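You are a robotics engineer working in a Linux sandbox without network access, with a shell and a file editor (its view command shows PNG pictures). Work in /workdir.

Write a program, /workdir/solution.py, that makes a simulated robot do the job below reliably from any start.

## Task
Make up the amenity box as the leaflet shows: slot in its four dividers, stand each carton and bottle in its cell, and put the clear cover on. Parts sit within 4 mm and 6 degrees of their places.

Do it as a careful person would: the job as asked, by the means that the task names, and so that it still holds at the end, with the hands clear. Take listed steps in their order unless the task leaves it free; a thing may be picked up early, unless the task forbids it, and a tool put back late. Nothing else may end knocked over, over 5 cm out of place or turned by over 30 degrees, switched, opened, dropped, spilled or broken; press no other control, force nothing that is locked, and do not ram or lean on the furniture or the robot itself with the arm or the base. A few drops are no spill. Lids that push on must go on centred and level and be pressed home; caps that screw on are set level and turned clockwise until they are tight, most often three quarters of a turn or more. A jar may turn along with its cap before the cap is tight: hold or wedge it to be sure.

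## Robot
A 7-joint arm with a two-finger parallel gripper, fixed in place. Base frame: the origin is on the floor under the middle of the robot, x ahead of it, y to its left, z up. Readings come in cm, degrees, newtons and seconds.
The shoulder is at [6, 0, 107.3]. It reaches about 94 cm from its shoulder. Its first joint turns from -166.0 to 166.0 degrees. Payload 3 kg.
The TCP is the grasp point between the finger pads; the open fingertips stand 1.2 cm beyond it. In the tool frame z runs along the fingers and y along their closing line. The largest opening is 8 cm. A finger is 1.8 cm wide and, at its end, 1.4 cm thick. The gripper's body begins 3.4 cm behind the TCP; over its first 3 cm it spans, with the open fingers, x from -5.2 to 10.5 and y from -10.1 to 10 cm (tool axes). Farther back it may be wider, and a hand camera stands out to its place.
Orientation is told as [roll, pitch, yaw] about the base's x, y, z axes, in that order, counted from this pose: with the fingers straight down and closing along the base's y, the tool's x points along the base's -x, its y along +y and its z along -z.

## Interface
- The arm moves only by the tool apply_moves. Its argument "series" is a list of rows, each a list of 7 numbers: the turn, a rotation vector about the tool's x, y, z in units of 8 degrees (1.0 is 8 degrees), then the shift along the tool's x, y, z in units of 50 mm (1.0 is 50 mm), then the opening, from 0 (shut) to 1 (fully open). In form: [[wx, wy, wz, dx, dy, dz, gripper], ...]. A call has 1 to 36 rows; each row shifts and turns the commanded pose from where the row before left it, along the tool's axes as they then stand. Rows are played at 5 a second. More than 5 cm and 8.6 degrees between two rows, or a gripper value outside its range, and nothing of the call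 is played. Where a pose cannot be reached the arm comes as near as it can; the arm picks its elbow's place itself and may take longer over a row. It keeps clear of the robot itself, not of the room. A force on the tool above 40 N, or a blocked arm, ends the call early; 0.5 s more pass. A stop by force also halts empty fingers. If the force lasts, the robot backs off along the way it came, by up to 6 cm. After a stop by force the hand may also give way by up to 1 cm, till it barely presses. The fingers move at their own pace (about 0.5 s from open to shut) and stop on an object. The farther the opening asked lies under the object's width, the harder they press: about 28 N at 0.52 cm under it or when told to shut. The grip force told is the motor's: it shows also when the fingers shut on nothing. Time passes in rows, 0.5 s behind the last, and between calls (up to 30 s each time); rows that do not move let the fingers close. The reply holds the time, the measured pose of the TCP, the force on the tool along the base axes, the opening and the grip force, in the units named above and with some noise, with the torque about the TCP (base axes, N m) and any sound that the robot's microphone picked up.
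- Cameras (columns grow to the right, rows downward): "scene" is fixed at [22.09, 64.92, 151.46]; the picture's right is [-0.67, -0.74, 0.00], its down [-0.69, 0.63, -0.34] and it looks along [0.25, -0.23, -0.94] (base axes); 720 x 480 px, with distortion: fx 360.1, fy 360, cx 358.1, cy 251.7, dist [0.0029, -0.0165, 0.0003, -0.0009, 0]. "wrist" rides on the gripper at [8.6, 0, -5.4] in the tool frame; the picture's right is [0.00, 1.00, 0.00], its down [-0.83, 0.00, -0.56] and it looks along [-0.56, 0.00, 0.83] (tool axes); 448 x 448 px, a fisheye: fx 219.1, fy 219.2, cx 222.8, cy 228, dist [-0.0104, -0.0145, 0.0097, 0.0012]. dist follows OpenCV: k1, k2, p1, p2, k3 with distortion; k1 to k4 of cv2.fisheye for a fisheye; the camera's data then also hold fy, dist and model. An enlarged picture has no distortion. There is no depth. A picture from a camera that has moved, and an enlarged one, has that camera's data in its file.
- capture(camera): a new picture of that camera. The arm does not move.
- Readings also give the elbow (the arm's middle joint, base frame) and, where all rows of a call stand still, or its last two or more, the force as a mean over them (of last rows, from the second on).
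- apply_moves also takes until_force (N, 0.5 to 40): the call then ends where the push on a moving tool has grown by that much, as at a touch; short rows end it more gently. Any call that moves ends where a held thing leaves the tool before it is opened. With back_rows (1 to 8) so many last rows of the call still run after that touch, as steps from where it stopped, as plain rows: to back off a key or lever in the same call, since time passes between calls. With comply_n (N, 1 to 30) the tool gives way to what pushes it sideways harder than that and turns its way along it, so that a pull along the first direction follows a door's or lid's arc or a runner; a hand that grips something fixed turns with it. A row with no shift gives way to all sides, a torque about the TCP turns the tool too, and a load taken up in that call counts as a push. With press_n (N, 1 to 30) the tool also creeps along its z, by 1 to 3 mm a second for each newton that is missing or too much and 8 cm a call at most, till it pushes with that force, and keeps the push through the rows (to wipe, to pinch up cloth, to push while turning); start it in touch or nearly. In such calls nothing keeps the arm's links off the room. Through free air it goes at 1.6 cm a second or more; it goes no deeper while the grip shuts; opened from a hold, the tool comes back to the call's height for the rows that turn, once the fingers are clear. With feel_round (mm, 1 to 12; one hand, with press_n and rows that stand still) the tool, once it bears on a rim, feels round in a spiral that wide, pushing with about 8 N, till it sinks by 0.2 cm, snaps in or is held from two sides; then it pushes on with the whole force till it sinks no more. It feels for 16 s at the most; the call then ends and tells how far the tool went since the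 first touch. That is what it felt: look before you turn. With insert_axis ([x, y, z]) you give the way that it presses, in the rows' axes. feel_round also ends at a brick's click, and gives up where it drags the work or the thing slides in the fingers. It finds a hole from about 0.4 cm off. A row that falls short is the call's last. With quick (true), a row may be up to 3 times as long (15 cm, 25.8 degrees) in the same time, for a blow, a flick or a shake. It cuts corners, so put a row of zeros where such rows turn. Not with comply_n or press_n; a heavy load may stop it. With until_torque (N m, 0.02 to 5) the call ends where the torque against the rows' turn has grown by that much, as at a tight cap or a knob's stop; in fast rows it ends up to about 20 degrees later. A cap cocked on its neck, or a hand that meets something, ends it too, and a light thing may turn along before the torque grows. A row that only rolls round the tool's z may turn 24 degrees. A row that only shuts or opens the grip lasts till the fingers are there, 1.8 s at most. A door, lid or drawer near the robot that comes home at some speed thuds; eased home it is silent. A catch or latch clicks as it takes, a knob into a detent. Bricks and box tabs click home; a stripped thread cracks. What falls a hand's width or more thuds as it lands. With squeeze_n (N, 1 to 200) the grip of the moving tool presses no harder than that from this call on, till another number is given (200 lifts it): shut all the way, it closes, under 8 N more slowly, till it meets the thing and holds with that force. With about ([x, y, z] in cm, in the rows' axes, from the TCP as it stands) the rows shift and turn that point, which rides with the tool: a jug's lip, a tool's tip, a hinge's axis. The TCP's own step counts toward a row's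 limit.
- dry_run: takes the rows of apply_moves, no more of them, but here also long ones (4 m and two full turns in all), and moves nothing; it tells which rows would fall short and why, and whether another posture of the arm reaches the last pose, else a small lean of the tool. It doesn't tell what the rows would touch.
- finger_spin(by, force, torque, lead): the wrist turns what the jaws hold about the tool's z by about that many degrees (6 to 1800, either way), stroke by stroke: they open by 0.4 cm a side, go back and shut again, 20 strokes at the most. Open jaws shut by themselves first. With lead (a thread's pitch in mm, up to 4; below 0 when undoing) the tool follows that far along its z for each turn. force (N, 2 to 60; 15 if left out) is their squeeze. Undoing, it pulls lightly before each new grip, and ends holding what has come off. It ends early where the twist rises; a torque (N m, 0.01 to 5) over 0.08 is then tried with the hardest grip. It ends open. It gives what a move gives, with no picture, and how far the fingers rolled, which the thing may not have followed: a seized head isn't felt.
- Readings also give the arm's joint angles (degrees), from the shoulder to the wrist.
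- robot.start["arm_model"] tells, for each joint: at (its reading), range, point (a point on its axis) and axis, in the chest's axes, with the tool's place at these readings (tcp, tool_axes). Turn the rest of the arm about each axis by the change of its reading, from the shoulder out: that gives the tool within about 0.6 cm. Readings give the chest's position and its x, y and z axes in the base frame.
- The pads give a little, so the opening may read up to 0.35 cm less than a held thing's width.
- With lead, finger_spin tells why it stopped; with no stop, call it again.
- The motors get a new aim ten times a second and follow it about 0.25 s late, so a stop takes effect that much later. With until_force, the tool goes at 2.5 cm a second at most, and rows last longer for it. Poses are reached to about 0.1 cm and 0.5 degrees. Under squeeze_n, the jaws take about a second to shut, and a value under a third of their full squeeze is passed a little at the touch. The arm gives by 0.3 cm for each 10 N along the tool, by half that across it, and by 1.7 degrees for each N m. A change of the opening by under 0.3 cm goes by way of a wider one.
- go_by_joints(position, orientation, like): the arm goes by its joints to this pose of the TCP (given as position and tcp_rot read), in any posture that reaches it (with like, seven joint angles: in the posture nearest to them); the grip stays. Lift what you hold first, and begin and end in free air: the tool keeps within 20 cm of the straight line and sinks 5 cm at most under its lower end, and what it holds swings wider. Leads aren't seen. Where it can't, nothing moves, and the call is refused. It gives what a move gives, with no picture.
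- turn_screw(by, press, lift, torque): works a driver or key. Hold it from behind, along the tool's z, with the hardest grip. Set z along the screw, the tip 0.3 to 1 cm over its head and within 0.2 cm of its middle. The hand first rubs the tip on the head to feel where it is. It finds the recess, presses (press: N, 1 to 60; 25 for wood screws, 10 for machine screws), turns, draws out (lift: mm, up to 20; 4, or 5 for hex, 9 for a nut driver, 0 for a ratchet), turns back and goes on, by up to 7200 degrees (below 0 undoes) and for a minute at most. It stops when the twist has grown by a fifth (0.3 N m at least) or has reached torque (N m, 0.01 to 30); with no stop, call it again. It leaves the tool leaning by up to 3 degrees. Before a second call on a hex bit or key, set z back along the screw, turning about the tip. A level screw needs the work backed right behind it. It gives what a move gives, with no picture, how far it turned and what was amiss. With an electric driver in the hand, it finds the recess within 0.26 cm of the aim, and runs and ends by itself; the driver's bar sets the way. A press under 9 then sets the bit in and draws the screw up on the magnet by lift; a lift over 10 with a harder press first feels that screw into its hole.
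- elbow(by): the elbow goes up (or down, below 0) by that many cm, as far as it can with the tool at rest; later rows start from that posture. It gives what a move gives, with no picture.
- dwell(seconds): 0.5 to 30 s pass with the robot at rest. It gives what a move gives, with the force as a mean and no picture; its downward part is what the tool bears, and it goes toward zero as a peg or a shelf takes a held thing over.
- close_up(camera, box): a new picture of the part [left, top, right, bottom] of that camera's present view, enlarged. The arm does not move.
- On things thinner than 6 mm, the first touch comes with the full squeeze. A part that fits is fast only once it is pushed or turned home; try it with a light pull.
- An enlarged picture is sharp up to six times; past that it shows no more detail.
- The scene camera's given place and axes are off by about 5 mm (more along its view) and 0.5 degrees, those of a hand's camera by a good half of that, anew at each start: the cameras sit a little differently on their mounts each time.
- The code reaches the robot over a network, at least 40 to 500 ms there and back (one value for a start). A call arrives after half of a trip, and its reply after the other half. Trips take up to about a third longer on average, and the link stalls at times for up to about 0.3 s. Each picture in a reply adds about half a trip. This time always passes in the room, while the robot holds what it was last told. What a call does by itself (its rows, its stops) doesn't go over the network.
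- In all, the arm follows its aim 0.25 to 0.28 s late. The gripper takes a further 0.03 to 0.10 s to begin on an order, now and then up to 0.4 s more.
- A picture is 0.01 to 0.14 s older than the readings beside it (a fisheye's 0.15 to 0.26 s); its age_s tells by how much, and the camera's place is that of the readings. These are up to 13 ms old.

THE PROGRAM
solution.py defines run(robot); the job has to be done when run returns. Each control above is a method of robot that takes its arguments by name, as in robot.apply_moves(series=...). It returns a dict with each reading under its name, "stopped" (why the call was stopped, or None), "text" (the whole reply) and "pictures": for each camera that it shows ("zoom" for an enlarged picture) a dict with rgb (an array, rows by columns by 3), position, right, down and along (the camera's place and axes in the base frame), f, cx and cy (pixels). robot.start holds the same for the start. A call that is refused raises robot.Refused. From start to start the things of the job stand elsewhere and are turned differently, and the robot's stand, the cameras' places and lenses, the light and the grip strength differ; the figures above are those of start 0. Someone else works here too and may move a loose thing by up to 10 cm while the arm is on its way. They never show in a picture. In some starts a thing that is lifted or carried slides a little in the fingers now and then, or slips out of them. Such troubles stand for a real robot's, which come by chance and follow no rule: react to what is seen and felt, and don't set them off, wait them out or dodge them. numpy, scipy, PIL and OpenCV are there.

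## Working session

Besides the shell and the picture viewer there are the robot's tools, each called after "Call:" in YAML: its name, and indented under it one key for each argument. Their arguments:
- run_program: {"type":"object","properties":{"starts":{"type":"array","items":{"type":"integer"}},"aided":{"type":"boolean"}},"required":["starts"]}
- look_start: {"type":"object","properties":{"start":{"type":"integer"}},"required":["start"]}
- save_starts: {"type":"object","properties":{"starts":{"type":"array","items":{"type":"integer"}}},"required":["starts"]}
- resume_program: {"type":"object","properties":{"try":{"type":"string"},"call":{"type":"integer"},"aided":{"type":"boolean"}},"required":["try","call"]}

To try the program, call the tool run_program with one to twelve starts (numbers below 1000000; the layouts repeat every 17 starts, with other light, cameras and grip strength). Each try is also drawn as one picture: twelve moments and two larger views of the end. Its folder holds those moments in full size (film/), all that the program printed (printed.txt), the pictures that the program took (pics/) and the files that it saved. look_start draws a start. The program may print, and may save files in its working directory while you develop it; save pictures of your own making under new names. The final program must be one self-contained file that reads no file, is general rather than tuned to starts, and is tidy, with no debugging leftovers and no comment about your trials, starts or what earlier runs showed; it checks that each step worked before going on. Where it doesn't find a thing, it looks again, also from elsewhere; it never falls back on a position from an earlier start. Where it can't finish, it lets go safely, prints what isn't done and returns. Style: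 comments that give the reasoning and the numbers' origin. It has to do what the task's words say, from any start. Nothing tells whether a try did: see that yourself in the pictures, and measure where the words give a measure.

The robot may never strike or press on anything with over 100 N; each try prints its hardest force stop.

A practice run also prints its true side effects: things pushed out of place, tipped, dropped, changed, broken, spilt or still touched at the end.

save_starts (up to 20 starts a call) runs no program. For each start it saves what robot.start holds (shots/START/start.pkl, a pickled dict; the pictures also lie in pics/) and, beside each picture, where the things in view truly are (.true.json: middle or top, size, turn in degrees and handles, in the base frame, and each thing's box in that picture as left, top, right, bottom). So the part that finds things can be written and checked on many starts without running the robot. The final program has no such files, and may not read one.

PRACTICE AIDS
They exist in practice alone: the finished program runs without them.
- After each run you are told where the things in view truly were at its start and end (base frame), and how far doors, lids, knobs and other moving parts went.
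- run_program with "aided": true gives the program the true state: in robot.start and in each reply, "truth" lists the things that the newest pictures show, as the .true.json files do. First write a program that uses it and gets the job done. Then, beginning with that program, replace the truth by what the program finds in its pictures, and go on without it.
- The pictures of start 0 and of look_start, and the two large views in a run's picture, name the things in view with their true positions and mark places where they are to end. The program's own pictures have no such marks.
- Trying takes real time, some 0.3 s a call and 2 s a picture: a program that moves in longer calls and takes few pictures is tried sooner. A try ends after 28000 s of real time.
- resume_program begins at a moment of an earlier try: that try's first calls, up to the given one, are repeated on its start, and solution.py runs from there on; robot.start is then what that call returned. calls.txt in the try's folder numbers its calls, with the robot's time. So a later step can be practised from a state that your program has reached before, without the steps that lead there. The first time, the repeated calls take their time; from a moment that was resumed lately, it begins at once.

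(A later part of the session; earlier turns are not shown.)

Call:
run_program:
  starts: [131,135,136,138,141,143]
  aided: true

```text
start 131: the program ran to its end; ended at 694 s after 356 calls; force stops 0; side effects: none; picture: runs/034_start131/film.png
truly, at the start (base frame, cm): amenity box middle [48.2, -43.3, 81.7], turned 76.0 degrees; plain long divider middle [66.2, -27.5, 82.2], turned -44.0 degrees; grooved long divider middle [63.7, -30.1, 82.2], turned -44.0 degrees; short divider middle [57.8, -29.1, 82.2], turned -44.0 degrees; short divider middle [65.0, -36.0, 82.2], turned -44.0 degrees; dental kit carton middle [38.5, -56.2, 82.0], turned -45.0 degrees; dental kit carton middle [32.4, -84.2, 82.0], turned -128.0 degrees; shower cap carton middle [16.9, -72.5, 82.3], turned -41.0 degrees; sewing kit carton middle [34.9, -64.5, 82.3], turned -84.0 degrees; lotion bottle middle [29.1, -75.0, 82.9], turned 67.0 degrees; lotion bottle middle [20.6, -57.9, 82.9], turned 84.0 degrees; clear cover middle [75.7, -24.4, 84.4], turned -47.0 degrees; divider rack middle [63.8, -30.0, 80.8], turned -134.0 degrees; leaflet middle [63.9, -58.2, 94.3], turned -135.0 degrees
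truly, at the end (base frame, cm): amenity box middle [48.2, -43.4, 81.7], turned 76.0 degrees; plain long divider middle [46.5, -42.9, 82.8], turned 76.0 degrees; grooved long divider middle [49.0, -43.6, 82.8], turned 76.0 degrees; short divider middle [49.6, -47.5, 82.8], turned 166.0 degrees; short divider middle [51.4, -41.0, 82.8], turned -14.0 degrees; dental kit carton middle [38.5, -56.2, 82.0], turned -45.0 degrees; dental kit carton middle [32.4, -84.2, 82.0], turned -128.0 degrees; shower cap carton middle [16.9, -72.5, 82.3], turned -41.0 degrees; sewing kit carton middle [34.9, -64.5, 82.3], turned -84.0 degrees; lotion bottle middle [29.1, -75.0, 82.9], turned 67.0 degrees; lotion bottle middle [20.6, -57.9, 82.9], turned 84.0 degrees; clear cover middle [75.7, -24.4, 84.4], turned -47.0 degrees; leaflet middle [63.9, -58.2, 94.3], turned -135.0 degrees; divider rack middle [63.8, -30.0, 80.8], turned -133.0 degrees
truly, parts that move: top amenity cupboard drawer slides from 0 (shut) to 308 (open) mm: 0 at the start, 0 to 0 on the way, 0 at the end; left amenity cupboard door turns from 0 (shut) to 108 (open) degrees: 0 at the start, 0 to 0 on the way, 0 at the end
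114 Setback: the left short divider slipped out of the fingers
199 Setback: the left short divider does not go into the box as it is held
261 Setback: the right short divider slipped out of the fingers

start 135: the program ran to its end; ended at 609 s after 297 calls; force stops 0; side effects: none; picture: runs/034_start135/film.png
truly, at the start (base frame, cm): amenity box middle [44.7, 59.2, 81.7], turned 135.0 degrees; plain long divider middle [23.1, 74.8, 82.2], turned 39.0 degrees; grooved long divider middle [25.4, 71.9, 82.2], turned 39.0 degrees; short divider middle [23.6, 66.2, 82.2], turned 39.0 degrees; short divider middle [31.4, 72.4, 82.2], turned 39.0 degrees; dental kit carton middle [37.7, 49.3, 82.0], turned 118.0 degrees; dental kit carton middle [55.6, 44.9, 82.0], turned 34.0 degrees; shower cap carton middle [72.8, 54.0, 82.3], turned 99.0 degrees; sewing kit carton middle [59.3, 34.0, 82.3], turned -3.0 degrees; lotion bottle middle [70.7, 39.4, 82.9], turned 90.0 degrees; lotion bottle middle [67.6, 31.2, 82.9], turned -180.0 degrees; clear cover middle [15.8, 82.2, 84.4], turned 49.0 degrees; divider rack middle [25.3, 72.0, 80.8], turned -51.0 degrees
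truly, at the end (base frame, cm): amenity box middle [44.3, 59.3, 81.7], turned 135.0 degrees; plain long divider middle [43.1, 58.1, 82.8], turned 135.0 degrees; grooved long divider middle [44.9, 59.9, 82.8], turned 135.0 degrees; short divider middle [48.7, 58.5, 82.8], turned 45.0 degrees; short divider middle [43.9, 63.2, 82.8], turned 45.0 degrees; dental kit carton middle [37.7, 49.3, 82.0], turned 118.0 degrees; dental kit carton middle [55.6, 44.9, 82.0], turned 34.0 degrees; shower cap carton middle [72.8, 54.0, 82.3], turned 99.0 degrees; sewing kit carton middle [59.3, 34.0, 82.3], turned -3.0 degrees; lotion bottle middle [70.7, 39.4, 82.9], turned 90.0 degrees; lotion bottle middle [67.6, 31.2, 82.9], turned -180.0 degrees; clear cover middle [15.8, 82.2, 84.4], turned 49.0 degrees; leaflet middle [54.7, 74.5, 94.3], turned -45.0 degrees; divider rack middle [25.3, 72.0, 80.8], turned -51.0 degrees
truly, parts that move: top amenity cupboard drawer slides from 0 (shut) to 308 (open) mm: 0 at the start, 0 to 0 on the way, 0 at the end; left amenity cupboard door turns from 0 (shut) to 108 (open) degrees: 0 at the start, 0 to 0 on the way, 0 at the end
105 Setback: the left short divider slipped out of the fingers
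211 Setback: the right short divider slipped out of the fingers

start 136: the program ran to its end; ended at 581 s after 249 calls; force stops 1, the hardest at 40 N; side effects: none; picture: runs/034_start136/film.png
truly, at the start (base frame, cm): amenity box middle [53.2, 53.0, 81.7], turned -43.0 degrees; plain long divider middle [34.6, 66.4, 82.2], turned 46.0 degrees; grooved long divider middle [37.2, 63.9, 82.2], turned 46.0 degrees; short divider middle [36.2, 58.0, 82.2], turned 46.0 degrees; short divider middle [43.1, 65.1, 82.2], turned 46.0 degrees; dental kit carton middle [60.5, 35.9, 82.0], turned -144.0 degrees; dental kit carton middle [44.1, 46.0, 82.0], turned -36.0 degrees; shower cap carton middle [62.6, 24.4, 82.3], turned -132.0 degrees; sewing kit carton middle [76.3, 22.6, 82.3], turned -163.0 degrees; lotion bottle middle [79.7, 14.8, 82.9], turned -46.0 degrees; lotion bottle middle [70.8, 14.5, 82.9], turned -97.0 degrees; clear cover middle [29.8, 73.7, 84.4], turned 46.0 degrees
truly, at the end (base frame, cm): amenity box middle [51.9, 51.6, 81.7], turned -43.0 degrees; plain long divider middle [53.1, 52.9, 82.8], turned 137.0 degrees; grooved long divider middle [51.3, 51.0, 82.8], turned -43.0 degrees; short divider middle [47.6, 52.4, 82.8], turned 46.0 degrees; short divider middle [52.5, 47.8, 82.8], turned 47.0 degrees; dental kit carton middle [60.5, 35.9, 82.0], turned -144.0 degrees; dental kit carton middle [44.1, 46.0, 82.0], turned -36.0 degrees; shower cap carton middle [62.6, 24.4, 82.3], turned -132.0 degrees; sewing kit carton middle [76.3, 22.6, 82.3], turned -163.0 degrees; lotion bottle middle [79.7, 14.8, 82.9], turned -46.0 degrees; lotion bottle middle [70.8, 14.5, 82.9], turned -97.0 degrees; clear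 cover middle [29.8, 73.7, 84.4], turned 46.0 degrees; leaflet middle [66.7, 63.4, 94.3], turned -45.0 degrees; divider rack middle [37.1, 64.0, 80.8], turned -44.0 degrees
truly, parts that move: top amenity cupboard drawer slides from 0 (shut) to 308 (open) mm: 0 at the start, 0 to 0 on the way, 0 at the end; left amenity cupboard door turns from 0 (shut) to 108 (open) degrees: 0 at the start, 0 to 0 on the way, 0 at the end
115 Setback: the left short divider slipped out of the fingers
187 Setback: the right short divider slipped out of the fingers

start 138: the program ran to its end; ended at 1354 s after 579 calls; force stops 0; side effects: none; picture: runs/034_start138/film.png
truly, at the start (base frame, cm): amenity box middle [58.3, 54.7, 81.7], turned -46.0 degrees; plain long divider middle [40.4, 68.1, 82.2], turned 44.0 degrees; grooved long divider middle [43.0, 65.5, 82.2], turned 44.0 degrees; short divider middle [41.7, 59.6, 82.2], turned 44.0 degrees; short divider middle [48.9, 66.6, 82.2], turned 44.0 degrees; dental kit carton middle [53.1, 39.5, 82.0], turned 129.0 degrees; dental kit carton middle [60.7, 39.3, 82.0], turned -45.0 degrees; shower cap carton middle [74.9, 24.2, 82.3], turned 138.0 degrees; sewing kit carton middle [82.3, 17.4, 82.3], turned -148.0 degrees; lotion bottle middle [67.1, 26.7, 82.9], turned -114.0 degrees; lotion bottle middle [66.9, 40.7, 82.9], turned -114.0 degrees; clear cover middle [30.2, 75.4, 84.4], turned 46.0 degrees; divider rack middle [42.9, 65.6, 80.8], turned -46.0 degrees
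truly, at the end (base frame, cm): amenity box middle [56.5, 53.1, 81.7], turned -41.0 degrees; plain long divider middle [57.6, 54.5, 82.8], turned 139.0 degrees; grooved long divider middle [55.9, 52.5, 82.8], turned -41.0 degrees; short divider middle [52.1, 53.6, 82.8], turned -131.0 degrees; short divider middle [57.1, 49.2, 82.8], turned -131.0 degrees; dental kit carton middle [53.1, 39.5, 82.0], turned 129.0 degrees; dental kit carton middle [60.7, 39.3, 82.0], turned -45.0 degrees; shower cap carton middle [74.9, 24.2, 82.3], turned 138.0 degrees; sewing kit carton middle [82.3, 17.4, 82.3], turned -148.0 degrees; lotion bottle middle [67.1, 26.7, 82.9], turned -114.0 degrees; lotion bottle middle [66.9, 40.7, 82.9], turned -114.0 degrees; clear cover middle [30.2, 75.4, 84.4], turned 46.0 degrees; leaflet middle [67.0, 69.1, 94.3], turned -45.0 degrees; divider rack middle [42.7, 65.6, 80.8], turned -44.0 degrees
truly, parts that move: top amenity cupboard drawer slides from 0 (shut) to 308 (open) mm: 0 at the start, 0 to 0 on the way, 0 at the end; left amenity cupboard door turns from 0 (shut) to 108 (open) degrees: 0 at the start, 0 to 0 on the way, 0 at the end; middle amenity cupboard drawer slides from 0 (shut) to 308 (open) mm: 0 at the start, 0 to 0 on the way, 0 at the end
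111 Setback: the grooved long divider slipped out of the fingers
268 Setback: the left short divider slipped out of the fingers
287 Setback: the jaws did not shut on the left short divider
331 Setback: the left short divider slipped out of the fingers
404 Setback: the right short divider slipped out of the fingers
449 Setback: the right short divider does not sit in its place
534 Setback: the right short divider does not go into the box as it is held

start 141: the program ran to its end; ended at 702 s after 346 calls; force stops 0; side effects: none; picture: runs/034_start141/film.png
truly, at the start (base frame, cm): amenity box middle [44.3, 54.4, 81.7], turned -45.0 degrees; plain long divider middle [23.5, 67.9, 82.2], turned 51.0 degrees; grooved long divider middle [26.3, 65.6, 82.2], turned 51.0 degrees; short divider middle [25.7, 59.6, 82.2], turned 51.0 degrees; short divider middle [32.1, 67.4, 82.2], turned 51.0 degrees; dental kit carton middle [43.4, 36.6, 82.0], turned -20.0 degrees; dental kit carton middle [62.3, 24.6, 82.0], turned 140.0 degrees; shower cap carton middle [33.0, 45.9, 82.3], turned -178.0 degrees; sewing kit carton middle [61.3, 16.9, 82.3], turned -20.0 degrees; lotion bottle middle [60.0, 46.9, 82.9], turned 58.0 degrees; lotion bottle middle [73.3, 25.5, 82.9], turned -90.0 degrees; clear cover middle [20.4, 78.4, 84.4], turned 43.0 degrees
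truly, at the end (base frame, cm): amenity box middle [42.5, 52.7, 81.7], turned -44.0 degrees; plain long divider middle [43.8, 54.0, 82.8], turned 136.0 degrees; grooved long divider middle [41.9, 52.2, 82.8], turned -44.0 degrees; short divider middle [38.2, 53.5, 82.8], turned -134.0 degrees; short divider middle [43.0, 48.9, 82.8], turned -134.0 degrees; dental kit carton middle [43.4, 36.6, 82.0], turned -20.0 degrees; dental kit carton middle [62.3, 24.6, 82.0], turned 140.0 degrees; shower cap carton middle [33.0, 45.9, 82.3], turned -178.0 degrees; sewing kit carton middle [61.3, 16.9, 82.3], turned -20.0 degrees; lotion bottle middle [60.0, 46.9, 82.9], turned 58.0 degrees; lotion bottle middle [73.3, 25.5, 82.9], turned -90.0 degrees; clear cover middle [20.4, 78.4, 84.4], turned 43.0 degrees; leaflet middle [54.9, 67.5, 94.3], turned -43.0 degrees; divider rack middle [26.2, 65.8, 80.8], turned -39.0 degrees
truly, parts that move: top amenity cupboard drawer slides from 0 (shut) to 308 (open) mm: 0 at the start, 0 to 0 on the way, 0 at the end; left amenity cupboard door turns from 0 (shut) to 108 (open) degrees: 0 at the start, 0 to 0 on the way, 0 at the end
115 Setback: the left short divider slipped out of the fingers
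213 Setback: the right short divider slipped out of the fingers

start 143: the program ran to its end; ended at 1107 s after 436 calls; force stops 0; side effects: amenity short1 on the floor; picture: runs/034_start143/film.png
truly, at the start (base frame, cm): amenity box middle [37.2, 57.3, 81.7], turned -42.0 degrees; plain long divider middle [21.2, 73.5, 82.2], turned 45.0 degrees; grooved long divider middle [23.8, 71.0, 82.2], turned 45.0 degrees; short divider middle [22.6, 65.1, 82.2], turned 45.0 degrees; short divider middle [29.7, 72.1, 82.2], turned 45.0 degrees; dental kit carton middle [45.0, 42.6, 82.0], turned 42.0 degrees; dental kit carton middle [74.9, 33.2, 82.0], turned -107.0 degrees; shower cap carton middle [50.6, 26.6, 82.3], turned 147.0 degrees; sewing kit carton middle [58.0, 28.6, 82.3], turned 59.0 degrees; lotion bottle middle [61.2, 23.0, 82.9], turned 63.0 degrees; lotion bottle middle [68.7, 46.2, 82.9], turned 121.0 degrees; clear cover middle [13.3, 79.3, 84.4], turned 44.0 degrees
truly, at the end (base frame, cm): amenity box middle [38.4, 56.7, 81.7], turned -41.0 degrees; plain long divider middle [39.6, 58.0, 82.8], turned -41.0 degrees; grooved long divider middle [37.9, 56.0, 82.8], turned -41.0 degrees; short divider middle [31.3, 59.8, 81.4], turned 48.0 degrees; dental kit carton middle [45.0, 42.6, 82.0], turned 42.0 degrees; dental kit carton middle [74.9, 33.2, 82.0], turned -107.0 degrees; shower cap carton middle [50.6, 26.6, 82.3], turned 147.0 degrees; sewing kit carton middle [58.0, 28.6, 82.3], turned 59.0 degrees; lotion bottle middle [61.2, 23.0, 82.9], turned 63.0 degrees; lotion bottle middle [68.7, 46.2, 82.9], turned 121.0 degrees; clear cover middle [13.3, 79.3, 84.4], turned 44.0 degrees; leaflet middle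 [50.7, 71.5, 94.3], turned -47.0 degrees; divider rack middle [23.7, 71.0, 80.8], turned -45.0 degrees
truly, parts that move: top amenity cupboard drawer slides from 0 (shut) to 308 (open) mm: 0 at the start, 0 to 0 on the way, 0 at the end; left amenity cupboard door turns from 0 (shut) to 108 (open) degrees: 0 at the start, 0 to 0 on the way, 0 at the end
105 Setback: the left short divider slipped out of the fingers
144 Setback: the left short divider is nowhere to be seen
154 Setback: there is no way to take hold of the left short divider
193 Setback: the left short divider is nowhere to be seen
269 FAILED left short divider
307 Setback: the left short divider is nowhere to be seen
320 Setback: the right short divider slipped out of the fingers
359 Setback: there is no way to take hold of the right short divider
398 Setback: the jaws did not shut on the right short divider
413 Setback: the hand touched something on its way to the right short divider
423 Setback: there is no way to take hold of the right short divider
423 FAILED right short divider
```

```bash
cd /workdir && ls && wc -l src/*.py && cat dev/build.sh
```

```text
__pycache__
dev
log.txt
pics
runs
shots
solution.py
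src
start0
    79 src/10_geometry.py
   120 src/20_shape.py
    82 src/25_parts.py
   244 src/30_view.py
   172 src/35_search.py
    76 src/37_fallen.py
   159 src/40_arm.py
   336 src/50_bench.py
   331 src/60_plan.py
   249 src/70_hand.py
   111 src/80_main.py
  1959 total
#!/bin/bash
# usage: [FINAL=1] build.sh [extra files appended after the sources]
cd /workdir
python3 - "$@" <<'P'
import sys,glob,os
parts=[open(f).read().strip('\n') for f in sorted(glob.glob('src/*.py'))+sys.argv[1:]]
text='\n\n\n'.join(parts)+'\n'
if os.environ.get('FINAL'): text=''.join(l for l in text.splitlines(True) if not l.rstrip().endswith('#D'))
open('solution.py','w').write(text)
P
python3 -m py_compile solution.py
```

```bash
cd /workdir && cat src/10_geometry.py src/20_shape.py src/25_parts.py
```

```text
import collections
import contextlib
import functools
import itertools

import cv2
import numpy as np
from scipy import ndimage
from scipy.optimize import least_squares
from scipy.spatial.transform import Rotation

# ----------------------------------------------------------------------------------------------
# Poses: 4x4 matrices, lengths in cm, angles in degrees unless a name says otherwise.
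# ----------------------------------------------------------------------------------------------

X, Y, Z = np.eye(3)
inverse = np.linalg.inv
rng = np.random.default_rng(0)


def pose(position=(0, 0, 0), axes=np.eye(3)):
    """One pose, or one for each row of positions."""
    T = np.zeros((*np.shape(position)[:-1], 4, 4))
    T[..., :3, :3], T[..., :3, 3], T[..., 3, 3] = axes, position, 1
    return T


def shift(x=0.0, y=0.0, z=0.0):
    return pose((x, y, z))


def turn(axis, degrees):
    return pose(axes=Rotation.from_rotvec(np.radians(degrees) * np.asarray(axis, float)).as_matrix())


def twist(v):
    """The pose for a shift v[:3] and a rotation vector v[3:] (radians)."""
    return pose(v[:3], cv2.Rodrigues(np.asarray(v[3:], float))[0])


def untwist(T):
    return np.r_[T[:3, 3], Rotation.from_matrix(T[:3, :3]).as_rotvec()]


def apply(T, points):
    """The points moved by the pose, or by each of many."""
    return np.asarray(points, float) @ np.swapaxes(T[..., :3, :3], -1, -2) + (T[:3, 3] if T.ndim == 2 else T[:, None, :3, 3])


def unit(v):
    return v / np.maximum(np.linalg.norm(v, axis=-1, keepdims=True), 1e-9)


def wrap(degrees, period=360.0):
    return (degrees + period / 2) % period - period / 2


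def heading(v):
    return np.degrees(np.arctan2(v[..., 1], v[..., 0]))


def angle(a, b):
    return float(np.degrees(np.arccos(np.clip(unit(np.asarray(a, float)) @ unit(np.asarray(b, float)), -1, 1))))


def gap(A, B):
    """Distance and angle between two poses."""
    v = untwist(inverse(A) @ B)
    return float(np.linalg.norm(v[:3])), float(np.degrees(np.linalg.norm(v[3:])))


def between(A, B, share):
    """The pose that far along the straight line and the shortest turn from A to B."""
    return A @ twist(share * untwist(inverse(A) @ B))


def spread(*axes):
    """All combinations of the given values, one to a row."""
    return np.stack(np.meshgrid(*axes, indexing="ij"), -1).reshape(-1, len(axes))
# ----------------------------------------------------------------------------------------------
# Shapes: solids made of blocks and of cylinders on their z axis, with sample points on the edges.
# ----------------------------------------------------------------------------------------------

def block(x, y, z):
    """A block from three ranges; a single number stands for a width centred on zero."""
    return np.array([(-v / 2, v / 2) if np.isscalar(v) else sorted(v) for v in (x, y, z)], float).T


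class Shape:
    ROUNDING = 0.05  # the radius of every edge, as measured in close-ups

    def __init__(self, blocks=(), cylinders=(), stripes=(), clear=False, floor=None, pitch=0.9):
        """cylinders: (radius, bottom, top); stripes: printed rectangles, as blocks without height;
        clear: the blocks hide nothing; floor: edges at this height are left out, since the contact
        shadow blurs them; pitch: the length of an edge's pieces."""
        self.blocks = np.array(blocks, float).reshape(-1, 2, 3)
        self.cylinders = list(cylinders)
        self.clear = clear
        round_hulls = [block(a * r, b * r, (z0, z1)) for r, z0, z1 in cylinders for a, b in ((2, 1), (1, 2), (1.6, 1.6))]
        self.hulls = np.array(list(self.blocks) + round_hulls)
        self.low, self.high = self.hulls[:, 0].min(0), self.hulls[:, 1].max(0)
        self.middle, self.size = (self.low + self.high) / 2, self.high - self.low
        self.corners = spread(*zip(self.low, self.high))
        self.lever = np.hypot(np.roll(self.size, 1), np.roll(self.size, 2)) / 2  # of its corners, about each axis
        self.core = self.blocks[0].mean(0) if len(self.blocks) else self.middle  # the middle, ribs and knob aside
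        rows = [row for b in self.blocks for row in self._block_edges(b, pitch)]
        rows += [row for c in cylinders for row in self._rims(*c)]
        rows = [r for r in rows if self._exposed(r[0], r[2], r[3]) and (floor is None or r[0][2] > floor + 0.01)]
        for low, high in stripes:
            for y in (low[1], high[1]):
                rows += [(np.array([x, y, high[2]]), X, Z, Z, half) for x, half in self._cuts(low[0], high[0], pitch)]
        self.point, self.tangent, self.face_a, self.face_b, self.half = map(np.array, zip(*rows))

    @staticmethod
    def _cuts(start, end, pitch):
        """Middles and half lengths of the pieces of an edge; its rounded ends are left out."""
        start, end = start + 0.08, end - 0.08
        n = max(1, round((end - start) / pitch))
        half = (end - start) / n / 2
        return [(start + (2 * i + 1) * half, half) for i in range(n)]

    def _block_edges(self, limits, pitch):
        for along in range(3):
            a, b = (along + 1) % 3, (along + 2) % 3
            for i, j in itertools.product((0, 1), repeat=2):
                for place, half in self._cuts(*limits[:, along], pitch):
                    p = np.zeros(3)
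                    p[[along, a, b]] = place, limits[i, a], limits[j, b]
                    yield p, np.eye(3)[along], np.eye(3)[a] * (2 * i - 1), np.eye(3)[b] * (2 * j - 1), half

    @staticmethod
    def _rims(radius, bottom, top, n=20):
        for a in np.arange(n) * 2 * np.pi / n:
            out = np.array([np.cos(a), np.sin(a), 0])
            for z, sign in ((bottom, -1), (top, 1)):
                yield radius * out + z * Z, np.cross(Z, out), out, sign * Z, 0.1 * radius

    def _exposed(self, p, a, b):
        """False for an edge that lies against another solid of the shape."""
        return not self.contains(p + 0.03 * np.array([a + b, a - b, b - a])).any()

    def contains(self, points, margin=0.0):
        p = points[:, None]
        inside = ((p > self.blocks[:, 0] - margin) & (p < self.blocks[:, 1] + margin)).all(2).any(1)
        for r, z0, z1 in self.cylinders:
            inside |= ((np.hypot(points[:, 0], points[:, 1]) < r + margin)
                       & (points[:, 2] > z0 - margin) & (points[:, 2] < z1 + margin))
        return inside

    def entry(self, eye, points, margin, opaque=False):
        """How far along the rays from eye to the points (all in its frame) they meet the shape, grown by margin:
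        1 at the point, and infinite if they miss. A clear shape's blocks count only if taken as opaque."""
        def slabs(blocks, rays):
            t0, t1 = ((blocks[:, i] + grow - eye) / rays[:, None] for i, grow in enumerate((-margin, margin)))
            return np.minimum(t0, t1).max(2), np.maximum(t0, t1).min(2)

        rays, first = points - eye, np.full(len(points), np.inf)
        rays = np.where(np.abs(rays) < 1e-9, 1e-9, rays)
        near = np.less(*slabs(np.array([[self.low, self.high]]), rays))[:, 0]
        rays = rays[near]
        spans = [slabs(self.blocks if opaque or not self.clear else self.blocks[:0], rays)]
        for r, z0, z1 in self.cylinders:
            a, b = (rays[:, :2] ** 2).sum(1), rays[:, :2] @ eye[:2]
            root = np.sqrt(np.maximum(b * b - a * (eye[:2] @ eye[:2] - (r + margin) ** 2), 0))
            enter, leave = slabs(block(99, 99, (z0, z1))[None], rays)
            spans.append((np.maximum(((-b - root) / a)[:, None], enter), np.minimum(((-b + root) / a)[:, None], leave)))
        enter, leave = map(np.hstack, zip(*spans))
        first[near] = np.where((enter < leave) & (leave > 0), enter, np.inf).min(1)
        return first

    def hides(self, eye, points, margin):
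        return self.entry(eye, points, margin) < 1

    def edges(self, eye):
        """Points, tangents and half lengths of the edge pieces that show from eye."""
        sight = unit(eye - self.point)
        see_a, see_b = (sight * self.face_a).sum(1), (sight * self.face_b).sum(1)
        # A rounded edge shows as a crease halfway round its fillet, or as an outline where the sight grazes it.
        middle = unit(self.face_a + self.face_b)
        graze = unit(np.cross(self.tangent, sight))
        graze *= np.sign((graze * middle).sum(1))[:, None]
        bulge = np.where(((see_a > 0) & (see_b > 0))[:, None], middle, graze)
        printed = (self.face_a * self.face_b).sum(1) > 0.5
        point = self.point + self.ROUNDING * (bulge - self.face_a - self.face_b) * ~printed[:, None]
        # The crease before a face that is barely seen would be mistaken for the outline just behind it.
        faint = (np.minimum(see_a, see_b) > 0) & (np.minimum(see_a, see_b) < 0.1)
        index = np.flatnonzero(self.clear | ((np.maximum(see_a, see_b) > 0) & ~faint))
        point, tangent, half = [point[index]], [self.tangent[index]], [self.half[index]]
        reach = np.hypot(eye[0], eye[1])
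        for r, z0, z1 in self.cylinders:
            if reach > 1.2 * r:
                for sign, (z, h) in itertools.product((1, -1), self._cuts(z0, z1, 0.4)):
                    a = np.arctan2(eye[1], eye[0]) + sign * np.arccos(r / reach)
                    point.append([[r * np.cos(a), r * np.sin(a), z]])
                    tangent.append([Z])
                    half.append([h])
        point, tangent, half = np.concatenate(point), np.concatenate(tangent), np.concatenate(half)
        shown = ~self.hides(eye, point, -self.ROUNDING * 0.9)
        return point[shown], tangent[shown], half[shown]
# ----------------------------------------------------------------------------------------------
# The kit. Sizes were measured by fitting blocks to close-ups from many sides. Each part's frame
# has its origin under its middle, x along its length and z up.
# ----------------------------------------------------------------------------------------------

BASE, FLOOR, RIM = 1.0, 1.2, 3.4  # heights of the box's base plate, of the floor inside and of its walls
INNER_X, INNER_Y = 9.6, 4.0  # half its inner length and width; the front, with the short cells, is -y
WALL = 0.5
PLAIN_Y, GROOVED_Y = 1.73, -0.72  # slots of the long dividers
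SHORT_XS = (-3.65, 3.05)  # slots of the short dividers
PARTITION_X = 6.5  # the low fixed wall between the bottles
SLOT, RIB = 0.47, 0.31  # width of a slot; width and depth of the ribs that form it
SHEET, SHEET_HEIGHT = 0.4, 3.2  # thickness and height of the dividers
RACK_FLOOR, CLIP_TOP = 0.6, 1.6
CLIPS = [shift(s * x, y, RACK_FLOOR) for x, y in ((7.0, 3.5), (7.0, 0.0), (5.0, -3.5)) for s in (1, -1)]
TIP = 1.2  # how far the fingertips stand beyond the TCP
FULL_OPENING = 8.0


def rib_pair(middle):
    return [(middle + s * SLOT / 2, middle + s * (SLOT / 2 + RIB)) for s in (1, -1)]


def box_shape():
    up = (BASE, RIM)
    blocks = [block(22.9, 11.25, (0, BASE)), block(2 * INNER_X, 2 * INNER_Y, (BASE, FLOOR)),
              block((PARTITION_X - 0.15, PARTITION_X + 0.15), (-INNER_Y, -1.05), (BASE, 2.6))]
    for s in (1, -1):
        blocks.append(block(2 * (INNER_X + WALL), (s * INNER_Y, s * (INNER_Y + WALL)), up))
        blocks.append(block((s * INNER_X, s * (INNER_X + WALL)), 2 * INNER_Y, up))
        blocks += [block((s * INNER_X, s * (INNER_X - 0.3)), y, up) for y in rib_pair(PLAIN_Y) + rib_pair(GROOVED_Y)]
    blocks += [block(x, (-INNER_Y, 0.3 - INNER_Y), up) for middle in SHORT_XS for x in rib_pair(middle)]
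    return Shape(blocks, floor=0)


def divider_shape(length, grooves=()):
    up = (0, SHEET_HEIGHT)
    ribs = [block(x, (-SHEET / 2 - 0.3, -SHEET / 2), up) for middle in grooves for x in rib_pair(middle)]
    return Shape([block(length, SHEET, up)] + ribs, pitch=min(0.6, length / 9))


def carton_shape(length, width, height):
    return Shape([block(length, width, (0, height))], stripes=[block(length, 0.18 * width, (height, height))], pitch=0.7)


def rack_shape():
    return Shape([block(20.0, 10.0, (0, RACK_FLOOR))]
                 + [block((x - 0.93, x + 0.93), (y + s * 0.26, y + s * 0.9), (RACK_FLOOR, CLIP_TOP))
                    for x, y, _ in (T[:3, 3] for T in CLIPS) for s in (1, -1)], floor=0)


BOX = box_shape()
PLAIN, GROOVED, SHORT = divider_shape(19.12), divider_shape(19.12, SHORT_XS), divider_shape(3.0)
DENTAL, SHOWER_CAP, SEWING_KIT = carton_shape(18.3, 1.8, 4.0), carton_shape(5.5, 2.3, 4.6), carton_shape(6.1, 2.3, 4.6)
CARTONS = DENTAL, SHOWER_CAP, SEWING_KIT
BOTTLE = Shape(cylinders=[(1.33, 0, 3.92), (1.05, 3.92, 5.9)])
COVER = Shape([block(21.0, 9.8, (0, 6.77))], [(0.66, 6.77, 7.63), (1.17, 7.63, 8.8)], clear=True)
RACK = rack_shape()
IN_RACK = [shift(x, y, RACK_FLOOR) for x, y in ((0, 3.5), (0, 0), (-5, -3.5), (5, -3.5))]  # the four dividers, in order
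FULL_RACK = Shape([*RACK.blocks, *[b + T[:3, 3] for s, T in zip((PLAIN, GROOVED, SHORT, SHORT), IN_RACK) for b in s.blocks]], floor=0)
# An A3 board; its frame has the origin in the middle of its lower edge, z up the face and y into it.
LEAFLET = Shape([block(42.0, (0, 0.3), (0, 29.7))], pitch=3.0)
LEAFLET_LEAN = 15.0
# What to keep clear of: 3 mm more in front for the doubt in its place, and its prop behind.
LEAFLET_BULK = np.array([block(42.6, (-0.3, 0.3), (0, 30)), block(20.0, (0, 12), (0, 22))])


def hand_blocks(opening):
    """The hand in the tool's frame, within the sizes given for it, as the scene camera shows it from the side:
    the body, the block on its back, the camera with its bracket, the wrist, and last the tapering fingers."""
    blocks = [block(5.4, 20.2, (-10.0, -3.4)), block((-5.3, 0), 4.4, (-8.7, -4.7)), block((7.0, 10.5), 4.6, (-6.4, -5.0)),
              block((0, 11.4), 4.6, (-10.5, -6.4)), block(11.0, 11.0, (-30.0, -10.0))]
    for s in (1, -1):
        pad = s * opening / 2
        blocks += [block(1.8, (pad, pad + s * 1.4), (-0.6, TIP)), block(2.1, (pad + s * 0.3, pad + s * 2.6), (-3.4, -0.6))]
    return np.array(blocks)


@functools.lru_cache(maxsize=None)
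def hand_shape(opening):
    """What of the hand stands in its own camera's way: the fingers, and the body as far as its rounded edge shows."""
    return Shape([block((-3.2, 1.4), 20.2, (-10.0, -3.4)), *hand_blocks(opening)[-4:]], pitch=50)
```

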